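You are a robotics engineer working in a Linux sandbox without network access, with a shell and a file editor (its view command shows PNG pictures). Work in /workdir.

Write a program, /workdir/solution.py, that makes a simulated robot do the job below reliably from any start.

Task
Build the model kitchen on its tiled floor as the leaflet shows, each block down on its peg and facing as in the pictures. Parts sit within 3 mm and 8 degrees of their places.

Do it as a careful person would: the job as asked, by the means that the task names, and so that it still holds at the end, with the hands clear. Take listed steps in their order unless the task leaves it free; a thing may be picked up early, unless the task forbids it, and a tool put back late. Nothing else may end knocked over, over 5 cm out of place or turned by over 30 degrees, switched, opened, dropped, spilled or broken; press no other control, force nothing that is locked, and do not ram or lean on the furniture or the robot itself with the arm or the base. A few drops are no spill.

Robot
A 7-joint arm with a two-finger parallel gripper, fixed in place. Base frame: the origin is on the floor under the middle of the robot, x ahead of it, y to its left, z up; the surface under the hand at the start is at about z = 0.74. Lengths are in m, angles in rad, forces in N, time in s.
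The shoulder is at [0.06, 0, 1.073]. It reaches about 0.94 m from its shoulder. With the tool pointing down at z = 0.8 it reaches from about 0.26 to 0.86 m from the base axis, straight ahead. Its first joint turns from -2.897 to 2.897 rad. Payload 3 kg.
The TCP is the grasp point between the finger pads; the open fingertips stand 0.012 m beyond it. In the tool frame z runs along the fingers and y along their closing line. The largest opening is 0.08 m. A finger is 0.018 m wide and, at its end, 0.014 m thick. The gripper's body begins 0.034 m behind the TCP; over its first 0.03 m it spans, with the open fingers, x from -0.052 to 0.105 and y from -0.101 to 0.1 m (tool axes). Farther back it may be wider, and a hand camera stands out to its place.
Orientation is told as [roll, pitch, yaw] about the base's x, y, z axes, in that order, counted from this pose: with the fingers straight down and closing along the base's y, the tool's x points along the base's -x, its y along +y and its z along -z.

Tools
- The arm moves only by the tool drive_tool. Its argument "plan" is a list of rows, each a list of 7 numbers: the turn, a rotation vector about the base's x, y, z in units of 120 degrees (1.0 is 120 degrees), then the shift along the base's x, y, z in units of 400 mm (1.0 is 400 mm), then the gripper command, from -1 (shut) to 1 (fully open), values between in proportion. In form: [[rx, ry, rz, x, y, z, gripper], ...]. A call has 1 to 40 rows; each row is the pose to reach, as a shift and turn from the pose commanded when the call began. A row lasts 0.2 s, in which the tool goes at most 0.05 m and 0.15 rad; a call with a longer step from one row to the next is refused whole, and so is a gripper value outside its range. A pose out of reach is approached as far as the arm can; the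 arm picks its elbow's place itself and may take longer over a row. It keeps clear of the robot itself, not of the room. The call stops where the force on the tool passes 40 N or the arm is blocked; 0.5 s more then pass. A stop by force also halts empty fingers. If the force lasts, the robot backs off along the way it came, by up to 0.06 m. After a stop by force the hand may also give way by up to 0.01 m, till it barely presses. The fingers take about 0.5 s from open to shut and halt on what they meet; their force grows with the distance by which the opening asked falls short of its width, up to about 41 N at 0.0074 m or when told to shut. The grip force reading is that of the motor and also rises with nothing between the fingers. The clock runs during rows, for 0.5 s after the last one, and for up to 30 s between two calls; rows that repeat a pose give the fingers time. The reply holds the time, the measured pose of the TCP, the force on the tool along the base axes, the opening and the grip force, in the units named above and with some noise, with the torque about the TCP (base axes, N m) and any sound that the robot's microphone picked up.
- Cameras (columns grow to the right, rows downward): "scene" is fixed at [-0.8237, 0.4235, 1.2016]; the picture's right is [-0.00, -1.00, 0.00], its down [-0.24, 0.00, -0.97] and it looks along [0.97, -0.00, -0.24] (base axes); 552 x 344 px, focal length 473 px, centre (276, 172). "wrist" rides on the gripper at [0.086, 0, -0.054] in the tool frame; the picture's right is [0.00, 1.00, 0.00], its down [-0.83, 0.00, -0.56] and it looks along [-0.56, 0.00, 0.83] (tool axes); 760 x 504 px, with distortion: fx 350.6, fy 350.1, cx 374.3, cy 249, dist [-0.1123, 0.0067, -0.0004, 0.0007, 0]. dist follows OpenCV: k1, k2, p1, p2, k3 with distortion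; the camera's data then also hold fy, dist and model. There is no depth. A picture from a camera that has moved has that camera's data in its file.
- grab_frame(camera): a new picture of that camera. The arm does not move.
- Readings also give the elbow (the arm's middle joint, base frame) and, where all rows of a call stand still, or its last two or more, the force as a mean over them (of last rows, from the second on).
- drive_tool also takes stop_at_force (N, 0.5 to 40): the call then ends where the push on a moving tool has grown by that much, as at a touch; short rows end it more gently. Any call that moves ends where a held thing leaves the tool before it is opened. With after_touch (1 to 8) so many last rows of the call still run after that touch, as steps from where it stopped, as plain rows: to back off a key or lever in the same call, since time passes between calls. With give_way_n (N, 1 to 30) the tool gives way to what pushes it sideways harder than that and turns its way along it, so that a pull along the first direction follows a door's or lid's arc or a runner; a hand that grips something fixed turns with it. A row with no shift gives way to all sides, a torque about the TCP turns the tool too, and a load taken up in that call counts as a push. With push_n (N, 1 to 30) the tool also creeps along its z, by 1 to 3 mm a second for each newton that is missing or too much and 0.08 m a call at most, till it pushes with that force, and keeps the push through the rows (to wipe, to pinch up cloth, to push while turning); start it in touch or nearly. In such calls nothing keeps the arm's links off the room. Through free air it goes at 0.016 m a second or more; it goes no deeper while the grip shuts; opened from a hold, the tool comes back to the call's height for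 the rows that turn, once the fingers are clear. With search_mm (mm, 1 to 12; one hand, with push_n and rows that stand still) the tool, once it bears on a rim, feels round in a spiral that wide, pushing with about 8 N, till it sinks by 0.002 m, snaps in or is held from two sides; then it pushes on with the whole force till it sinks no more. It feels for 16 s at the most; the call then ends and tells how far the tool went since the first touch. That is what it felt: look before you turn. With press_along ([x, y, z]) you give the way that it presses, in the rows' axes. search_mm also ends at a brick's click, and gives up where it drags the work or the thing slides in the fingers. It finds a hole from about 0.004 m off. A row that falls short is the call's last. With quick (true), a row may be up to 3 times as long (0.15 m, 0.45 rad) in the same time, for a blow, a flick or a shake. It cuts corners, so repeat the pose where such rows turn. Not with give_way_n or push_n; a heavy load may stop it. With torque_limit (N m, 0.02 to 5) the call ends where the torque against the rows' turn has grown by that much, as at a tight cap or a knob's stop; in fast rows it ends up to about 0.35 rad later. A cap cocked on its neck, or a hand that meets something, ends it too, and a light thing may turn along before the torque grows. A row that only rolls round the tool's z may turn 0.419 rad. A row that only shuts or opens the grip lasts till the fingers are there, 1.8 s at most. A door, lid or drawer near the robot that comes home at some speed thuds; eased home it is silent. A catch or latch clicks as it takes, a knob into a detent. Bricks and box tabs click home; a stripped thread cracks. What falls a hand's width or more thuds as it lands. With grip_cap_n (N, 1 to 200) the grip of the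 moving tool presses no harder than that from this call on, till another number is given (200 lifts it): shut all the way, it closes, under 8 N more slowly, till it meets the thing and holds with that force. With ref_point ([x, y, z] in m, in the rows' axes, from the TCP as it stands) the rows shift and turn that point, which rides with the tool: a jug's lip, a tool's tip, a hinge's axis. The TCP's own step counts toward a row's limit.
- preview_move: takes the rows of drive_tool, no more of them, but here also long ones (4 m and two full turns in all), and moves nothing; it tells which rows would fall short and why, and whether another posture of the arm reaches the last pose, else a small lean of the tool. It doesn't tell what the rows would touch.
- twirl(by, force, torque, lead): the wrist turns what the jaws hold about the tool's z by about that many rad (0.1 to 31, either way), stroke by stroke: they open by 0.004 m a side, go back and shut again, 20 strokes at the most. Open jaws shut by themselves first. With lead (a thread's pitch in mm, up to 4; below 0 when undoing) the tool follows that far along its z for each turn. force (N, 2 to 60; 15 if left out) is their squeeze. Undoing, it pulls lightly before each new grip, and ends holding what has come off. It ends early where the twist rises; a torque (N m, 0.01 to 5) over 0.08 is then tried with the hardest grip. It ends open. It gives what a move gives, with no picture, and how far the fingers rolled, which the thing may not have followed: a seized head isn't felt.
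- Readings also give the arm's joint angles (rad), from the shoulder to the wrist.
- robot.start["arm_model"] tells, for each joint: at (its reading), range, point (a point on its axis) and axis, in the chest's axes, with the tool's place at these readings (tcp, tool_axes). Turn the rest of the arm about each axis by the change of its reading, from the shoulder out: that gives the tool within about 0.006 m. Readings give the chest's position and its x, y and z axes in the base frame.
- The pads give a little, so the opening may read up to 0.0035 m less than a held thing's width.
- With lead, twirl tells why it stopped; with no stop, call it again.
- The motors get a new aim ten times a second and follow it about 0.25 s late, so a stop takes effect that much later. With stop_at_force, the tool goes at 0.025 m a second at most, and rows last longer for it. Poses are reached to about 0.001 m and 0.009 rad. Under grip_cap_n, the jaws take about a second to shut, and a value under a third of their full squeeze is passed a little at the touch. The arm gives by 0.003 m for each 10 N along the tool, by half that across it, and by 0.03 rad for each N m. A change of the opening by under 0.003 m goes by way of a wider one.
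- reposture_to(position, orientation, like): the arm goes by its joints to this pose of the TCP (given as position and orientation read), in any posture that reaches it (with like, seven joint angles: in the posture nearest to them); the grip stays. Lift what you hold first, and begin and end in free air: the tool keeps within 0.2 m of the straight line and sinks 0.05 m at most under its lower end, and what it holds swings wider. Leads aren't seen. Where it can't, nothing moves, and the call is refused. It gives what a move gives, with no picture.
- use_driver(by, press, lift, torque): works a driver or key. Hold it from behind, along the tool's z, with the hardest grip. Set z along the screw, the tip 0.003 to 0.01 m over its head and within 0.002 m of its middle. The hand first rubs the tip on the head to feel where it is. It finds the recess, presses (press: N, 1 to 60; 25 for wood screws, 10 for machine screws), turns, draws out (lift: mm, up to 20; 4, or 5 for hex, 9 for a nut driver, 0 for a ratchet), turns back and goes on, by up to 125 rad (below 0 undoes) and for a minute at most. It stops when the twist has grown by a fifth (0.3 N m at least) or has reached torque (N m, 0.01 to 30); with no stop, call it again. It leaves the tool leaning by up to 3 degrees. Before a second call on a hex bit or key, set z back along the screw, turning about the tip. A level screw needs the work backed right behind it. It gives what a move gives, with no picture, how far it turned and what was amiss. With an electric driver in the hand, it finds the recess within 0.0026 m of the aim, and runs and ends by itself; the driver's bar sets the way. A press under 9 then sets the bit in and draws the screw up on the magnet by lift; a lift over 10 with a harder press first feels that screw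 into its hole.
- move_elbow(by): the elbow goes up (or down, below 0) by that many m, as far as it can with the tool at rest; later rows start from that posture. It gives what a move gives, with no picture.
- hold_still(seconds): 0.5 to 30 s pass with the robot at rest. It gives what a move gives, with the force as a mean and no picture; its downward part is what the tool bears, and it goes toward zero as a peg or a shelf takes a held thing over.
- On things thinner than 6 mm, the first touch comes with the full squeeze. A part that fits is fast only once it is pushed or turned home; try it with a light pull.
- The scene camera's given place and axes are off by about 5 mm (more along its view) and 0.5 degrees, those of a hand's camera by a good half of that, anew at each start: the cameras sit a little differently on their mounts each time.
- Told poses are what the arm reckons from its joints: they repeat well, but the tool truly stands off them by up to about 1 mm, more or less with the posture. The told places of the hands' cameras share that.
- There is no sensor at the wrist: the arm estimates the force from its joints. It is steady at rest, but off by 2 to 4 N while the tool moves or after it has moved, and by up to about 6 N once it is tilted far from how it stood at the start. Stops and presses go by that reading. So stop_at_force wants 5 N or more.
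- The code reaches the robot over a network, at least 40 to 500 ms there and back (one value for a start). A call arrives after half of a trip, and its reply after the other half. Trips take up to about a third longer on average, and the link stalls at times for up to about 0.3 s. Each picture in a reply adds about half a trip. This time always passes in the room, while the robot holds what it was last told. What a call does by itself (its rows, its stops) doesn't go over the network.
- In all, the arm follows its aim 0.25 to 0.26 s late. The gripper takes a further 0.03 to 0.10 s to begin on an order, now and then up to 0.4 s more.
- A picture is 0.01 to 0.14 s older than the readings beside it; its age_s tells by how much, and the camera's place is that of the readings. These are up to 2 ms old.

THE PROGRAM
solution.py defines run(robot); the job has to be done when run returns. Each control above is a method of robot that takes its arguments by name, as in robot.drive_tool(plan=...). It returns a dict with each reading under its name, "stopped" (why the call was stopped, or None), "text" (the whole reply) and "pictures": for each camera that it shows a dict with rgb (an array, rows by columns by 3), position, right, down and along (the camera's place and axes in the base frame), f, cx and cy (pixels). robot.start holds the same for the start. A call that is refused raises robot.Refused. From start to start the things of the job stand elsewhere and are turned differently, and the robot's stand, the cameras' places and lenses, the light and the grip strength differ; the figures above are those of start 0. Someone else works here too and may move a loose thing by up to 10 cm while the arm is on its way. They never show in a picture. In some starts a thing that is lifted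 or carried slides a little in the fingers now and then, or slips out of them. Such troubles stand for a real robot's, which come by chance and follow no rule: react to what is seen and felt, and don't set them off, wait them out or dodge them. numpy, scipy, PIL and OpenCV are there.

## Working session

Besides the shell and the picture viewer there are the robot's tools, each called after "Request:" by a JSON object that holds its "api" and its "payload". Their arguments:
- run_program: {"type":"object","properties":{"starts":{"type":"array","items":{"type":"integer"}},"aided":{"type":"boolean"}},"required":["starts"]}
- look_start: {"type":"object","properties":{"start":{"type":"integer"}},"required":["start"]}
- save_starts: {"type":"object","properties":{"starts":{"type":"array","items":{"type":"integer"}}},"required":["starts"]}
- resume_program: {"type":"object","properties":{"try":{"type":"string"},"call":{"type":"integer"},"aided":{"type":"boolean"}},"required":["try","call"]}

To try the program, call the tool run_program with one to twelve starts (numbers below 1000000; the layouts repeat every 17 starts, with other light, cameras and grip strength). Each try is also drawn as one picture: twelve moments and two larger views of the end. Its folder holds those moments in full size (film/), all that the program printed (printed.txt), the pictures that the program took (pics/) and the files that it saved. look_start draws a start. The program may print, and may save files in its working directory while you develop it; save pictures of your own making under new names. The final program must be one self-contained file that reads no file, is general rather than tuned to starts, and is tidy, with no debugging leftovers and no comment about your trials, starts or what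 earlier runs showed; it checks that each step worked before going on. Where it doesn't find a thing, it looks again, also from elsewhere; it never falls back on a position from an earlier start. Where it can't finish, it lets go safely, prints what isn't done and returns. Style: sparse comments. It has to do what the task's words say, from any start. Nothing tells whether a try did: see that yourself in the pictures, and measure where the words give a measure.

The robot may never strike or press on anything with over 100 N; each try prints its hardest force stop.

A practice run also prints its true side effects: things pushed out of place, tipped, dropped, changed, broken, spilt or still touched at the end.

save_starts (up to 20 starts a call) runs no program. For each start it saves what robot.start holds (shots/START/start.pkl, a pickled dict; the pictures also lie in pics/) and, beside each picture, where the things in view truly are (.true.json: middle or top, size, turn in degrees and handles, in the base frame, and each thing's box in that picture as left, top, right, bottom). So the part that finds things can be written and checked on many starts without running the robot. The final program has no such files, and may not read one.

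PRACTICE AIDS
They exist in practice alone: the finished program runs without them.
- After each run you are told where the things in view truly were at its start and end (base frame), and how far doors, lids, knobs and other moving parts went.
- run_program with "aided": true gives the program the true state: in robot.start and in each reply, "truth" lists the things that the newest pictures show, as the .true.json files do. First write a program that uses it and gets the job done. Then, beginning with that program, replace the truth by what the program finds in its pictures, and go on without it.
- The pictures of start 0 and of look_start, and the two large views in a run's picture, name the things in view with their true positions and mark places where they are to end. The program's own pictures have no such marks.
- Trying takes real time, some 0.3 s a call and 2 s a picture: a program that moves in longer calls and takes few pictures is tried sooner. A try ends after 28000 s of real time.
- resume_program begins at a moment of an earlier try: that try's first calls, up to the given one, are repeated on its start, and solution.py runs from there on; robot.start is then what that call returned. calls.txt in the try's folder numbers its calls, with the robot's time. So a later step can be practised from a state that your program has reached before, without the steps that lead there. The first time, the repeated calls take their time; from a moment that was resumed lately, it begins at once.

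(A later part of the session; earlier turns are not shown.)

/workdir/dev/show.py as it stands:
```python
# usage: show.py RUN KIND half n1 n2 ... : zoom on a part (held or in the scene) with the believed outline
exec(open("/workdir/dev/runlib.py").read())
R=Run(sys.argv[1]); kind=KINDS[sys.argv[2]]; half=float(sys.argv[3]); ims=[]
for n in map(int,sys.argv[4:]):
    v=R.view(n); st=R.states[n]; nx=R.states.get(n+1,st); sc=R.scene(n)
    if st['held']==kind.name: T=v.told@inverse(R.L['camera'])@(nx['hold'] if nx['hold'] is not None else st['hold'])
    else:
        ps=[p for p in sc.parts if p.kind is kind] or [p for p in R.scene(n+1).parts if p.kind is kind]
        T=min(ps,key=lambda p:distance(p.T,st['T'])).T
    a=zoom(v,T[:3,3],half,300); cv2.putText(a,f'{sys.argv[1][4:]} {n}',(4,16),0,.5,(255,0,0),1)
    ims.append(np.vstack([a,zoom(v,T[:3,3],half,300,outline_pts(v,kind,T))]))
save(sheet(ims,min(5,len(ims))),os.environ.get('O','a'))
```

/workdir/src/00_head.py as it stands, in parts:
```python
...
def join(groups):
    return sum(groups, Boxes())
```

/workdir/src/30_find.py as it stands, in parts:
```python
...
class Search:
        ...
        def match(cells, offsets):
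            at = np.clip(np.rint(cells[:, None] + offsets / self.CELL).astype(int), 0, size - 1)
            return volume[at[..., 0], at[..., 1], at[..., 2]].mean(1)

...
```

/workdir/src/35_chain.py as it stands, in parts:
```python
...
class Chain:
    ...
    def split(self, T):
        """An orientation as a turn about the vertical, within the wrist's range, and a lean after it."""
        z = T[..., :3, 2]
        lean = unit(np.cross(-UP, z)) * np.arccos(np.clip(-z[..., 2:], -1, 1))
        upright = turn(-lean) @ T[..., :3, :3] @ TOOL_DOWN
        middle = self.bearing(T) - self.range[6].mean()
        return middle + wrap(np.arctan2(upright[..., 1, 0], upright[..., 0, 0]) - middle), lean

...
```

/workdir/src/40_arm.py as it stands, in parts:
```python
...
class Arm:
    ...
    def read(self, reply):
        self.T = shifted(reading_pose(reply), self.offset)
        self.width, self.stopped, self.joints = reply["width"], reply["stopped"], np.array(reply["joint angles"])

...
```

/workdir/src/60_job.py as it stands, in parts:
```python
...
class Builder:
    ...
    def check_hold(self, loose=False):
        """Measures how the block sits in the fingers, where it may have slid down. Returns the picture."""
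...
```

View /workdir/pics/a.png

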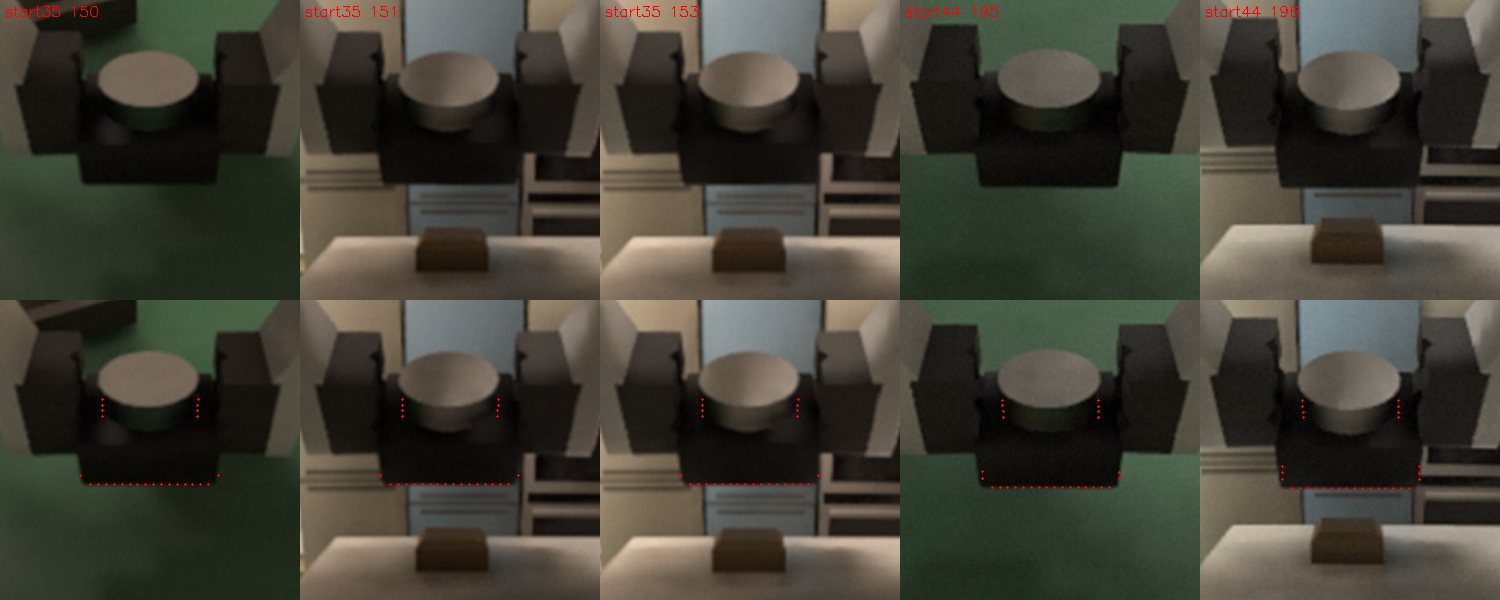

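```bash
cd /workdir; cat > /tmp/t3.py <<'E'
import glob,re,numpy as np
for f in sorted(glob.glob('/workdir/runs/01[345]*/log.txt')):
    pic=0; name=''; last=None; o=[]
    for l in open(f):
        m=re.match(r'\s+\d+ pic (\d+)',l)
        if m: pic=int(m[1])
        m=re.match(r'# take <([a-z ]+) .*grasp\(w(\d+) c([\d.]+)( [PH])?',l)
        if m: name=m[1][:8]+'/c'+m[3]+(m[4] or ''); last=np.zeros(6); k=0
        m=re.match(r'# check_hold.*share ([\d.]+) d \[(.*?)\] rot \[(.*?)\]',l)
        if m:
            x=np.array([float(v) for v in (m[2]+' '+m[3]).split()]); k+=1
            if np.abs(x-last)[[0,2]].max()>2.5 or np.abs(x-last)[3:].max()>3 or float(m[1])<.6: o.append(f'   {pic} {name} k{k} sh{m[1]} dx{x[0]} dz{x[2]} p{x[4]}')
            last=x
        if 'slipped' in l: o.append(f'   {pic} {name} SLIP after k{k}')
    print(f.split('/')[-2]); print('\n'.join(o))
E
python3 /tmp/t3.py
```

```text
013_start0
   28 wide dra/c1.00 k2 sh0.58 dx-0.5 dz-0.8 p-0.4
   83 fridge/c1.00 k2 sh0.31 dx0.3 dz-0.3 p1.2
013_start5

014_start1
   109 larder/c1.00 k1 sh0.72 dx-1.6 dz-3.8 p0.2
   109 larder/c1.00 SLIP after k1
   127 island u/c1.00 SLIP after k1
014_start10

014_start11
   94 larder/c0.99 k1 sh0.83 dx-4.8 dz-2.3 p0.3
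014_start2
   77 fridge/c1.00 k1 sh0.87 dx-3.4 dz-1.3 p0.1
   78 fridge/c1.00 k2 sh0.90 dx-0.3 dz-0.2 p0.2
   150 tap/c0.32 k1 sh0.58 dx2.6 dz-2.3 p2.4
   157 scale/c0.24 k1 sh0.62 dx1.5 dz-2.6 p0.5
014_start3
   27 wide dra/c1.00 k1 sh0.68 dx-4.2 dz14.0 p-0.2
   32 low draw/c1.00 SLIP after k1
   61 hood/c1.00 k1 sh0.66 dx-4.0 dz19.3 p-12.2
014_start4
   89 splashba/c0.39 k1 sh0.93 dx-0.7 dz0.7 p4.5
   90 splashba/c0.39 k2 sh0.87 dx-0.7 dz-1.0 p-0.9
   98 hood/c1.00 k1 sh0.75 dx-1.4 dz21.8 p0.7
   107 coffee m/c1.00 SLIP after k1
   156 larder/c0.45 k1 sh0.66 dx-4.8 dz2.1 p-1.1
   183 larder/c1.00 k2 sh0.82 dx5.8 dz0.1 p1.8
   243 tap/c0.17 k3 sh0.59 dx5.1 dz-4.0 p2.4
   245 tap/c0.17 k5 sh0.55 dx5.1 dz-4.0 p2.4
   246 tap/c0.17 k6 sh0.58 dx5.1 dz-4.0 p2.4
   247 tap/c0.17 k7 sh0.58 dx5.1 dz-4.0 p2.4
   248 tap/c0.17 k8 sh0.61 dx1.1 dz-1.7 p1.3
   266 tap/c0.32 k1 sh0.56 dx-1.7 dz0.4 p2.9
   267 tap/c0.32 k2 sh0.68 dx6.7 dz-5.0 p4.2
   268 tap/c0.32 k3 sh0.68 dx2.7 dz-2.5 p2.5
015_start35
   28 wide dra/c1.00 k2 sh0.58 dx-0.3 dz0.2 p-0.2
   150 scale/c0.33 k1 sh0.62 dx5.1 dz0.8 p35.9
015_start37

015_start40
   35 low draw/c0.25 k1 sh0.65 dx3.6 dz0.5 p-1.1
   59 oven/c1.00 k1 sh0.64 dx7.5 dz19.5 p0.8
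   59 oven/c1.00 SLIP after k1
   130 island u/c1.00 SLIP after k1
   138 island u/c1.00 SLIP after k1
   160 tap/c0.32 SLIP after k1
015_start41
   29 tap/c0.58 H k1 sh0.71 dx-3.2 dz1.2 p-0.5
   45 low draw/c1.00 k1 sh0.59 dx-0.6 dz0.5 p0.7
   50 low draw/c0.56 k1 sh0.58 dx-0.3 dz-0.4 p-0.0
   149 scale/c0.17 k1 sh0.50 dx2.4 dz-2.6 p20.8
   150 scale/c0.17 k2 sh0.59 dx2.8 dz-3.0 p20.1
   151 scale/c0.17 k3 sh0.69 dx0.8 dz29.4 p-3.2
015_start42
   131 tap/c0.32 SLIP after k1
015_start44
   46 hob/c0.33 k2 sh0.77 dx-1.0 dz3.8 p-0.9
   90 fridge/c1.00 SLIP after k1
   115 fridge/c1.00 k2 sh0.48 dx-24.7 dz6.2 p-33.0
   116 fridge/c1.00 k3 sh0.53 dx-24.4 dz5.9 p-33.4
   117 fridge/c1.00 k4 sh0.45 dx-24.4 dz6.2 p-33.9
   195 scale/c0.33 k1 sh0.69 dx1.8 dz3.5 p34.3
015_start45
   155 scale/c0.24 k1 sh0.51 dx-0.3 dz-1.1 p-0.1
   156 scale/c0.24 k2 sh0.53 dx-0.3 dz-0.9 p-0.1
015_start47
   129 tap/c0.28 k1 sh0.55 dx0.3 dz0.1 p-1.0
   130 tap/c0.28 k2 sh0.55 dx0.6 dz-0.5 p-2.6
```

```bash
cd /workdir; grep -h "^# take\|slipped" runs/015_start40/log.txt runs/015_start44/log.txt | sed 's/(.*) riv.>//' | cut -c1-120; grep -h -B4 "slipped" runs/014_start[134]/log.txt runs/015_start4[024]/log.txt | grep -v "^#\|pic" | cut -c1-220
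```

```text
# take <wide drawer  grasp(w40 c1.00 at[ 0.  0. 15.] z[ 0.  0. -1.] x[1. 0. 0.])
# take <low drawer  grasp(w40 c0.97 at[ 2.  0. 11.] z[ 0.26  0.   -0.97] x[1.  0.  0.3])
# take <low drawer  grasp(w40 c0.25 at[-3.  0. 24.] z[-0.26  0.   -0.97] x[-1.   0.   0.3])
# take <low drawer  grasp(w40 c1.00 at[12.  0.  9.] z[ 0.  0. -1.] x[1. 0. 0.])
# take <hob  grasp(w40 c0.33 at[ 1.  0. 11.] z[ 0.26  0.   -0.97] x[-1.   0.  -0.3])
# take <splashback  grasp(w14 c1.00 at[0. 0. 9.] z[ 0.  0. -1.] x[1. 0. 0.])
# take <hood  grasp(w22 c1.00 at[0. 0. 6.] z[ 0.  0. -1.] x[1. 0. 0.])
# take <oven  grasp(w40 c1.00 at[-6.  0. 24.] z[ 0.26  0.   -0.97] x[-1.   0.  -0.3])
# !! travel the oven slipped out of the fingers
# take <oven  grasp(w40 c1.00 at[  9.   0. -16.] z[-0.97  0.    0.26] x[-0.3  0.  -1. ])
# take <oven  grasp(w40 c1.00 at[8. 0. 4.] z[-0.87  0.   -0.5 ] x[-0.5  0.   0.9])
# take <oven  grasp(w40 c1.00 at[-6.  0. 24.] z[ 0.26  0.   -0.97] x[-1.   0.  -0.3])
# take <coffee machine  grasp(w40 c1.00 at[ 1.  0. 26.] z[-0.71  0.   -0.71] x[-0.7  0.   0.7])
# take <cupboard  grasp(w40 c1.00 at[-0.  0.  0.] z[ 0.  0. -1.] x[-1.  0. -0.])
# take <cupboard  grasp(w40 c1.00 at[ 5.  0. 14.] z[ 0.26  0.   -0.97] x[1.  0.  0.3])
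# take <fridge  grasp(w40 c1.00 at[-1.  0. 63.] z[-0.26  0.   -0.97] x[-1.   0.   0.3])
# take <larder  grasp(w40 c1.00 at[-0.  0. 58.] z[ 0.  0. -1.] x[-1.  0. -0.])
# take <larder  grasp(w40 c1.00 at[ 1.  0. 63.] z[ 0.26  0.   -0.97] x[1.  0.  0.3])
# take <island unit  grasp(w50 c1.00 at[ 0. -0.  3.] z[ 0.  0. -1.] x[ 0. -1. -0.])
# take <island unit  grasp(w50 c1.00 at[ 0. -0. 16.] z[ 0.    0.26 -0.97] x[ 0.  -1.  -0.3])
# take <island unit  grasp(w14 c0.19 P at[ 0. -0. 38.] z[ 0.  0. -1.] x[ 0. -1. -0.])
# take <island unit  grasp(w50 c1.00 at[0. 1. 3.] z[ 0.   -0.26 -0.97] x[ 0.  -1.   0.3])
# take <island unit  grasp(w46 c1.00 at[0. 0. 9.] z[ 0.  0. -1.] x[1. 0. 0.])
# !! travel the island unit slipped out of the fingers
# take <island unit  grasp(w46 c1.00 at[0. 0. 9.] z[ 0.  0. -1.] x[1. 0. 0.])
# !! travel the island unit slipped out of the fingers
# take <island unit  grasp(w46 c1.00 at[0. 0. 9.] z[ 0.  0. -1.] x[1. 0. 0.])
# take <island top  grasp(w54 c0.50 at[53.  0.  8.] z[ 0.  0. -1.] x[1. 0. 0.])
# take <tap  grasp(w14 c0.32 at[ 0. -0. 10.] z[ 0.  0. -1.] x[ 0. -1. -0.])
# !! travel the tap slipped out of the fingers
# take <tap  grasp(w14 c0.28 at[ 0. -1. 12.] z[ 0.    0.26 -0.97] x[ 0.  -1.  -0.3])
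# take <scale  grasp(w24 c0.33 at[ 0.  0. 10.] z[ 0. -0. -1.] x[ 0.  1. -0.])
# take <island top  grasp(w54 c0.42 at[ 0.  0. 10.] z[ 0.  0. -1.] x[1. 0. 0.])
# take <wide drawer  grasp(w40 c1.00 at[-0.  0. 15.] z[ 0.  0. -1.] x[-1.  0. -0.])
# take <low drawer  grasp(w40 c1.00 at[-0.  0.  9.] z[ 0.  0. -1.] x[-1.  0. -0.])
# take <low drawer  grasp(w40 c1.00 at[12.  0.  9.] z[ 0.  0. -1.] x[1. 0. 0.])
# take <hob  grasp(w40 c0.33 at[ 0.  0. 10.] z[ 0.  0. -1.] x[1. 0. 0.])
# take <splashback  grasp(w14 c1.00 at[-0.  0.  9.] z[ 0.  0. -1.] x[-1.  0. -0.])
# take <hood  grasp(w58 c0.98 at[ 0. -3.  9.] z[ 0.    0.26 -0.97] x[ 0.  -1.  -0.3])
# take <hood  grasp(w58 c1.00 at[0. 0. 4.] z[ 0. -0. -1.] x[ 0.  1. -0.])
# take <oven  grasp(w40 c1.00 at[-8.  0. 24.] z[ 0.  0. -1.] x[-1.  0. -0.])
# take <coffee machine  grasp(w40 c0.97 at[ 1.  0. 28.] z[-0.5   0.   -0.87] x[ 0.9  0.  -0.5])
# take <cupboard  grasp(w40 c1.00 at[-0.  0.  0.] z[ 0.  0. -1.] x[-1.  0. -0.])
# take <cupboard  grasp(w40 c0.81 at[ 0. -7. 20.] z[ 0.   -0.5  -0.87] x[ 0.   0.9 -0.5])
# take <fridge  grasp(w40 c1.00 at[-1.  0. 63.] z[-0.26  0.   -0.97] x[-1.   0.   0.3])
# !! travel the fridge slipped out of the fingers
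# take <fridge  grasp(w40 c1.00 at[  0.  11. -29.] z[ 0.   -0.97  0.26] x[0.  0.3 1. ])
# take <fridge  grasp(w40 c1.00 at[ 0. 10. -2.] z[ 0.   -0.87 -0.5 ] x[ 0.  -0.5  0.9])
# take <fridge  grasp(w40 c1.00 at[-0.  0. 58.] z[ 0.  0. -1.] x[-1.  0. -0.])
# take <fridge  grasp(w40 c1.00 at[-3.  0. 62.] z[ 0.26  0.   -0.97] x[-1.   0.  -0.3])
# take <larder  grasp(w40 c0.99 at[  0. -12.  43.] z[ 0.    0.71 -0.71] x[ 0.  -0.7 -0.7])
# take <larder  grasp(w40 c1.00 at[-0.  0. 58.] z[ 0.  0. -1.] x[-1.  0. -0.])
# take <larder  grasp(w40 c1.00 at[-0.  0. 58.] z[ 0.  0. -1.] x[-1.  0. -0.])
# take <island unit  grasp(w50 c1.00 at[ 0. -5. 15.] z[ 0.  0. -1.] x[ 0. -1. -0.])
# take <island unit  grasp(w50 c1.00 at[ 0. -0.  3.] z[ 0.  0. -1.] x[ 0. -1. -0.])
# take <island unit  grasp(w14 c0.19 P at[ 0. -0. 38.] z[ 0.  0. -1.] x[ 0. -1. -0.])
# take <island unit  grasp(w50 c0.99 at[ 0. -6. 18.] z[ 0.    0.5  -0.87] x[0.  0.9 0.5])
# take <island unit  grasp(w46 c1.00 at[0. 0. 9.] z[ 0.  0. -1.] x[1. 0. 0.])
# take <island top  grasp(w14 c0.13 P at[-50.   6.  20.] z[ 0.   -0.26 -0.97] x[ 0.   1.  -0.3])
# take <island top  grasp(w54 c0.50 at[53.  0.  8.] z[ 0.  0. -1.] x[1. 0. 0.])
# take <tap  grasp(w4 c0.40 H at[ 0.  1. 28.] z[ 0.    0.5  -0.87] x[0.  0.9 0.5])
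# take <tap  grasp(w4 c0.40 H at[ 0.  1. 28.] z[ 0.    0.5  -0.87] x[0.  0.9 0.5])
# take <tap  grasp(w14 c0.32 at[ 0. -0. 10.] z[ 0.  0. -1.] x[ 0. -1. -0.])
# take <scale  grasp(w24 c0.33 at[-0.  0. 10.] z[ 0.  0. -1.] x[-1.  0. -0.])
  393 t=793 cpu=139 n=26  [0.6546, 0.2565, 0.9162] w 0.0 F [-2.1, 0.3, 2.5] q 0.0 0.5 0.5 1.8 -0.3 0.9 -1.3 stopped in row 24: the held thing left the tool; the commanded pose is now  
--
  455 t=908 cpu=156 n=14  [0.6085, 0.169, 0.8225] w 0.0 F [0.7, -1.0, -1.2] q 0.1 0.5 0.2 2.1 -0.2 0.5 -0.3 stopped in row 9: the held thing left the tool; the commanded pose is now t 
--
  91 t=239 cpu=94 n=21  [0.3826, 0.3176, 0.8182] w 0.0 F [-0.3, 0.4, -0.8] q 0.9 0.3 -0.1 2.5 0.1 0.3 1.2 stopped in row 18: the held thing left the tool; the commanded pose is now  
--
  331 t=764 cpu=196 n=30  [0.3034, 0.4851, 0.9335] w 0.0 F [0.5, -0.6, 1.0] q 0.1 0.3 1.0 2.2 -0.4 0.8 -2.4 stopped in row 18: the held thing left the tool; the commanded pose is now  
--
  215 t=461 cpu=129 n=21  [0.3022, 0.3752, 0.9768] w 0.0 F [0.0, -0.7, 1.8] q 0.9 -0.1 -0.0 2.5 0.3 0.9 -2.1 stopped in row 11: the held thing left the tool; the commanded pose is now  
--
  510 t=1028 cpu=173 n=25  [0.5948, 0.2134, 0.8843] w 0.0 F [-0.9, 1.3, 0.1] q 0.5 0.3 -0.1 2.1 0.1 0.7 -0.3 stopped in row 10: the held thing left the tool; the commanded pose is now  
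--
  533 t=1075 cpu=176 n=23  [0.5792, 0.2332, 0.8875] w 0.0 F [-0.8, 3.1, 0.3] q 0.5 0.3 -0.1 2.1 0.1 0.7 -0.2 stopped in row 9: the held thing left the tool; the commanded pose is now t 
--
  610 t=1228 cpu=185 n=23  [0.5445, 0.3223, 0.861] w 0.0 F [-1.1, 2.0, 1.3] q 0.1 0.5 0.5 2.1 -0.4 0.7 -2.5 stopped in row 17: the held thing left the tool; the commanded pose is now  
--
  502 t=1182 cpu=174 n=26  [0.6156, 0.1485, 0.8651] w 0.0 F [-1.1, 1.7, 1.1] q -0.1 0.4 0.3 2.1 -0.2 0.6 -0.9 stopped in row 24: the held thing left the tool; the commanded pose is now  
--
  338 t=752 cpu=150 n=0 {'by': 0.3} [0.8358, 0.2226, 0.9119] w 0.0398 F [-0.1, 0.2, -2.3] q 0.1 0.9 0.3 1.2 -0.2 0.8 -3.2  
  339 t=759 cpu=150 n=28  [0.6109, 0.3319, 1.0316] w 0.0 F [-2.0, 0.6, -0.4] q 0.5 0.3 0.1 1.8 0.1 1.0 -0.6 stopped in row 28: the held thing left the tool; the commanded pose is now  
```

```bash
cd /workdir; awk '/inspect <scale/{p=1} p' runs/015_start45/log.txt | cut -c1-200 | head -60; python3 dev/show.py 015_start45 scale 0.03 150 151 152 153 154 155 156 157 158 159
```

```text
# inspect <scale (321.4,-124.8,-12.5 y54.3 t16.1) riv4>
  581 t=1323 cpu=189 n=22  [0.5568, 0.1136, 0.8187] w 0.08 F [2.4, 0.8, 1.0] q -0.2 0.5 0.4 2.2 0.2 0.7 -2.4  
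  582 pic 150
  583 t=1332 cpu=190 n=35  [0.4535, 0.1656, 0.8713] w 0.08 F [2.3, 0.4, 2.2] q 0.6 0.0 -0.3 2.7 -1.0 0.3 1.7  
  584 pic 151
  585 t=1339 cpu=190 n=29  [0.5217, 0.1578, 0.8366] w 0.08 F [1.8, 1.1, 1.6] q 0.3 0.3 0.1 2.3 -0.3 0.8 -1.6  
  586 t=1344 cpu=190 n=20  [0.5635, 0.1518, 0.8134] w 0.08 F [1.5, 0.9, 0.9] q 0.1 0.6 0.3 1.9 -0.4 1.2 -3.3  
  587 pic 152
#     find_small 0.8833 <scale (320.2,-124.8,-9.5 y5.5 t21.4) riv4>
#     refind_small (321.2,-124.4,-10.9 y50.7 t17.6) 0.5428
#     orient scale [-0.  0.  0.  0. 10.]
# take <scale (321.0,-124.2,-10.6 y-34.4 t22.0) riv0> grasp(w24 c0.33 at[ 0. -0. 11.] z[ 0.   -0.26 -0.97] x[ 0.  -1.   0.3])
  588 t=1355 cpu=193 n=31  [0.5437, 0.1244, 0.8205] w 0.036 F [1.7, -0.3, 2.1] q 0.2 0.3 0.0 2.4 0.2 0.5 -1.0  
  589 t=1358 cpu=193 n=13  [0.5356, 0.1138, 0.8235] w 0.036 F [1.7, 1.2, 1.8] q 0.3 0.3 -0.0 2.4 0.6 0.4 -0.5  
  590 pic 153
#     refit (321.1,-125.3,-10.5 y-33.7 t29.8) 0.6212
#     refit (320.6,-124.2,-11.0 y-28.0 t33.2) 0.7372
# !! take the scale lies otherwise than it seemed
  591 t=1361 cpu=193 n=7 {'stop_at_force': 8} [0.5355, 0.1141, 0.8532] w 0.036 F [2.5, 0.6, 0.9] q 0.3 0.2 -0.1 2.5 0.5 0.4 -0.4  
# take <scale (320.6,-124.2,-11.0 y-28.0 t33.2) riv0> grasp(w24 c0.24 at[ 0.  3. 12.] z[ 0.   -0.26 -0.97] x[ 0.  -1.   0.3])
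  592 t=1365 cpu=194 n=8  [0.531, 0.1045, 0.8219] w 0.03 F [2.2, 0.2, 2.8] q 0.1 0.3 0.2 2.5 1.1 0.3 -1.0  
  593 pic 154
#     refit (320.8,-122.3,-11.7 y-25.1 t37.3) 0.5855
#     refit (320.5,-124.4,-11.1 y-26.7 t32.8) 0.6473
  594 t=1367 cpu=194 n=1  [0.5307, 0.107, 0.8169] w 0.03 F [3.6, 1.4, 1.5] q 0.1 0.3 0.2 2.5 1.1 0.3 -1.1  
  595 t=1370 cpu=194 n=13 {'stop_at_force': 8} [0.5388, 0.1241, 0.7699] w 0.03 F [2.8, 0.2, 2.2] q 0.1 0.5 0.2 2.4 1.2 0.2 -1.2  
  596 t=1372 cpu=194 n=3 {'stop_at_force': 8} [0.5388, 0.1261, 0.7664] w 0.03 F [2.7, -0.7, 3.2] q 0.1 0.5 0.2 2.4 1.2 0.2 -1.2  
  597 t=1373 cpu=194 n=1  [0.5387, 0.1261, 0.7663] w 0.0252 F [2.9, -0.2, 2.6] q 0.1 0.5 0.2 2.4 1.2 0.2 -1.2  
  598 t=1374 cpu=194 n=4  [0.5384, 0.1259, 0.7908] w 0.0252 F [2.4, 0.3, 1.5] q 0.1 0.4 0.2 2.4 1.1 0.2 -1.1  
  599 pic 155
# check_hold  =>  share 0.51 d [-0.3  0.6 -1.1] rot [ 0.  -0.1 -0. ]
# put (-80.5,-45.5,67.0 y-0.0 t0.0) slot
  600 t=1382 cpu=197 n=19  [0.3144, 0.4699, 0.862] w 0.0252 F [1.4, 0.0, 0.5] q 1.0 0.4 0.1 2.1 0.1 0.9 0.2  
  601 pic 156
# check_hold  =>  share 0.53 d [-0.3  0.6 -0.9] rot [ 0.1 -0.1 -0. ]
  602 t=1388 cpu=200 n=3 {'stop_at_force': 8} [0.3146, 0.4705, 0.853] w 0.0252 F [1.4, 0.1, 1.5] q 1.0 0.4 0.1 2.1 0.1 0.9 0.2  
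  603 t=1389 cpu=200 n=1 {'stop_at_force': 8} [0.3152, 0.4712, 0.8533] w 0.0252 F [1.9, -0.2, 0.9] q 1.0 0.4 0.1 2.1 0.1 0.9 0.2  
  604 t=1392 cpu=200 n=16 {'stop_at_force': 7} [0.3152, 0.4714, 0.8452] w 0.0252 F [0.5, -0.6, 1.9] q 1.0 0.4 0.1 2.1 0.1 0.9 0.2 stopped in row 10: the force on the tool changed by as much as was ask
# lower (-80.4,-44.8,67.6 y0.1 t0.4) => 0.0008 (-80.7,-44.4,68.4 y0.1 t0.7)
  605 t=1393 cpu=200 n=1  [0.3152, 0.4714, 0.8452] w 0.0372 F [1.4, -0.2, 0.6] q 1.0 0.4 0.1 2.1 0.1 0.9 0.2  
  606 t=1395 cpu=200 n=6  [0.3271, 0.4822, 0.9017] w 0.0372 F [3.2, -0.1, 0.8] q 1.0 0.4 0.1 2.0 0.1 1.1 0.2  
  607 pic 157
# creep [-0.1  0.2  0.6]
# misfit <scale (-80.4,-44.8,67.6 y0.1 t0.4) riv0> slot  => (-80.6,-43.5,68.5 y2.4 t0.9) 0.4922 0.0023 
# check_kitchen 
  608 t=1397 cpu=200 n=1  [0.3269, 0.4822, 0.9349] w 0.0372 F [1.9, 0.6, 1.2] q 1.0 0.3 0.1 2.0 0.1 1.1 0.2  
  609 t=1400 cpu=201 n=13  [0.3064, 0.4633, 0.9894] w 0.08 F [3.0, 0.5, 1.8] q 1.1 0.0 0.0 2.3 -0.1 0.8 1.0  
  610 pic 158
  611 t=1404 cpu=201 n=11  [0.3703, 0.4128, 0.9805] w 0.08 F [2.4, 0.6, 0.9] q 1.0 0.0 -0.0 2.3 0.0 0.8 0.1  
  612 pic 159
  613 t=1408 cpu=201 n=11  [0.4204, 0.3497, 0.9887] w 0.08 F [2.1, -0.1, 1.3] q 0.9 -0.0 -0.1 2.4 0.1 0.8 -0.7  
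  614 pic 160
# absent <scale (-80.5,-45.5,67.0 y-0.0 t0.0) riv0>  => False 0.39 1.12
```

View /workdir/pics/a.png

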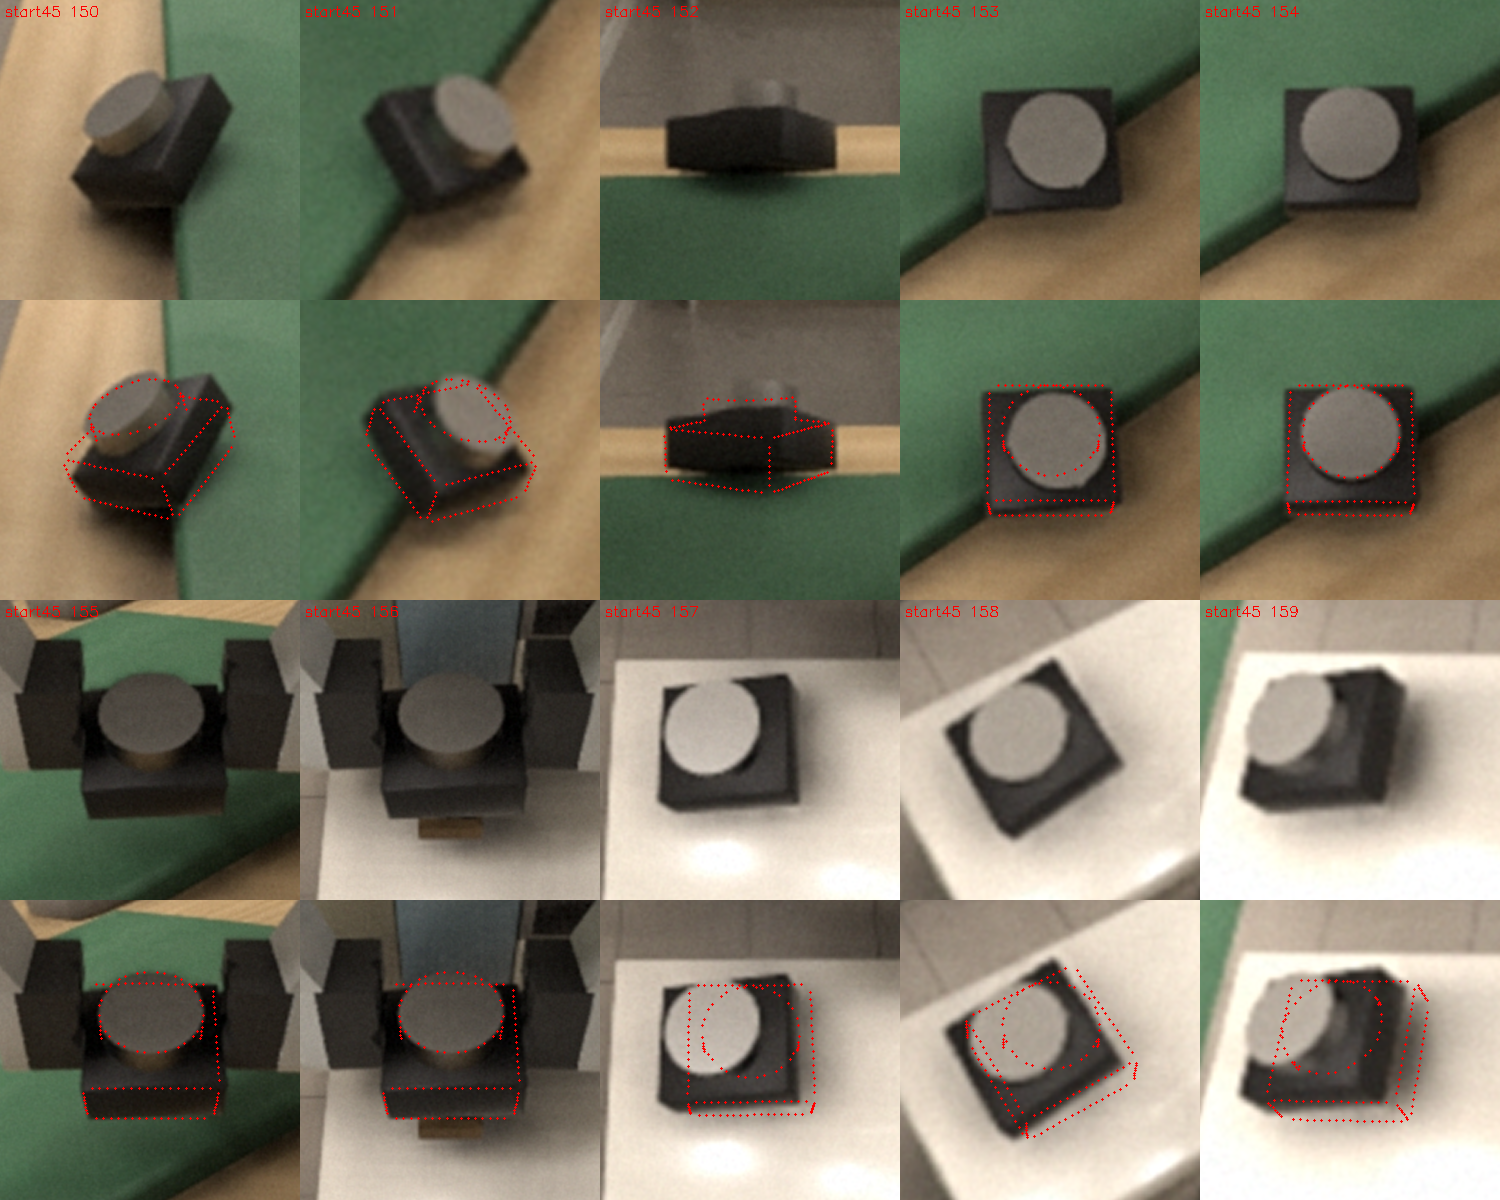

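```bash
cd /workdir
cat > /tmp/t4.py <<'E'
import glob,re,numpy as np,collections
D=collections.defaultdict(list)
for f in sorted(glob.glob('/workdir/runs/01[345]*/log.txt')):
    L=open(f).read().split('\n'); key=None; o=[]
    for i,l in enumerate(L):
        m=re.match(r'# take <([a-z ]+) .*grasp\(w(\d+) c([\d.]+)( [PH])?',l)
        if m: key=(m[1],int(m[2]),m[4] or '')
        if l.startswith('# check_hold') and key:
            j=i
            while ' w ' not in L[j] or L[j].startswith('#'): j-=1
            D[key].append(round(float(L[j].split(' w ')[1].split()[0])*1000-key[1],1)); key=None
for k,v in sorted(D.items()): print(k,len(v),min(v),np.median(v),max(v))
E
python3 /tmp/t4.py; grep -h "!!" runs/01[345]*/log.txt | sort | uniq -c | sort -rn
```

```text
('coffee machine', 40, '') 13 -0.7 -0.3 -0.1
('cupboard', 40, '') 25 -0.6 -0.4 -0.2
('fridge', 40, '') 23 -0.3 -0.2 0.0
('hob', 6, ' P') 2 -1.3 -1.25 -1.2
('hob', 40, '') 11 -1.0 -0.6 -0.5
('hob', 72, '') 3 -0.6 -0.6 -0.4
('hood', 22, '') 3 -0.5 -0.4 -0.3
('hood', 36, '') 1 -0.9 -0.9 -0.9
('hood', 58, '') 12 -1.2 -0.4 -0.3
('island top', 7, ' P') 2 -2.0 -1.95 -1.9
('island top', 14, ' P') 3 -1.1 -1.0 -1.0
('island top', 54, '') 20 -0.8 -0.55 -0.4
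('island unit', 14, '') 1 -0.9 -0.9 -0.9
('island unit', 14, ' P') 10 -1.0 -0.75 -0.7
('island unit', 46, '') 18 -0.5 -0.2 0.0
('island unit', 50, '') 26 -0.4 -0.2 0.0
('larder', 40, '') 33 -0.5 -0.1 0.0
('low drawer', 40, '') 31 -0.9 -0.5 -0.3
('oven', 40, '') 23 -0.9 -0.2 -0.1
('oven', 70, '') 1 -0.5 -0.5 -0.5
('scale', 24, '') 10 -0.6 0.44999999999999996 1.4
('splashback', 14, '') 13 -0.6 -0.5 -0.2
('splashback', 34, '') 1 -0.7 -0.7 -0.7
('splashback', 72, '') 3 -0.7 -0.6 -0.4
('tap', 4, ' H') 2 -0.8 -0.7 -0.6
('tap', 14, '') 16 -0.8 -0.45 -0.3
('wide drawer', 40, '') 15 -0.3 -0.2 0.0
('wide drawer', 72, '') 1 -0.1 -0.1 -0.1
     50 # !! inspect the scale is not where it was
     12 # !! travel the arm did not get where it was sent
      5 # !! put the larder did not go down
      4 # !! take the island top could not be reached
      3 # !! travel the island unit slipped out of the fingers
      3 # !! put the tap did not go down
      2 # !! travel the tap slipped out of the fingers
      1 # !! watch the tap is no longer where it was
      1 # !! watch the island unit is no longer where it was
      1 # !! travel the oven slipped out of the fingers
      1 # !! travel the low drawer slipped out of the fingers
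      1 # !! travel the larder slipped out of the fingers
      1 # !! travel the fridge slipped out of the fingers
      1 # !! travel the coffee machine slipped out of the fingers
      1 # !! track the wide drawer is not where it was
      1 # !! track the coffee machine is not where it was
      1 # !! take the scale lies otherwise than it seemed
      1 # !! take the larder lies otherwise than it seemed
      1 # !! take the hob could not be reached
      1 # !! put the hood does not sit right
      1 # !! put the fridge does not sit right
      1 # !! put the fridge did not stay in its place
      1 # !! inspect the tap is not where it was
```

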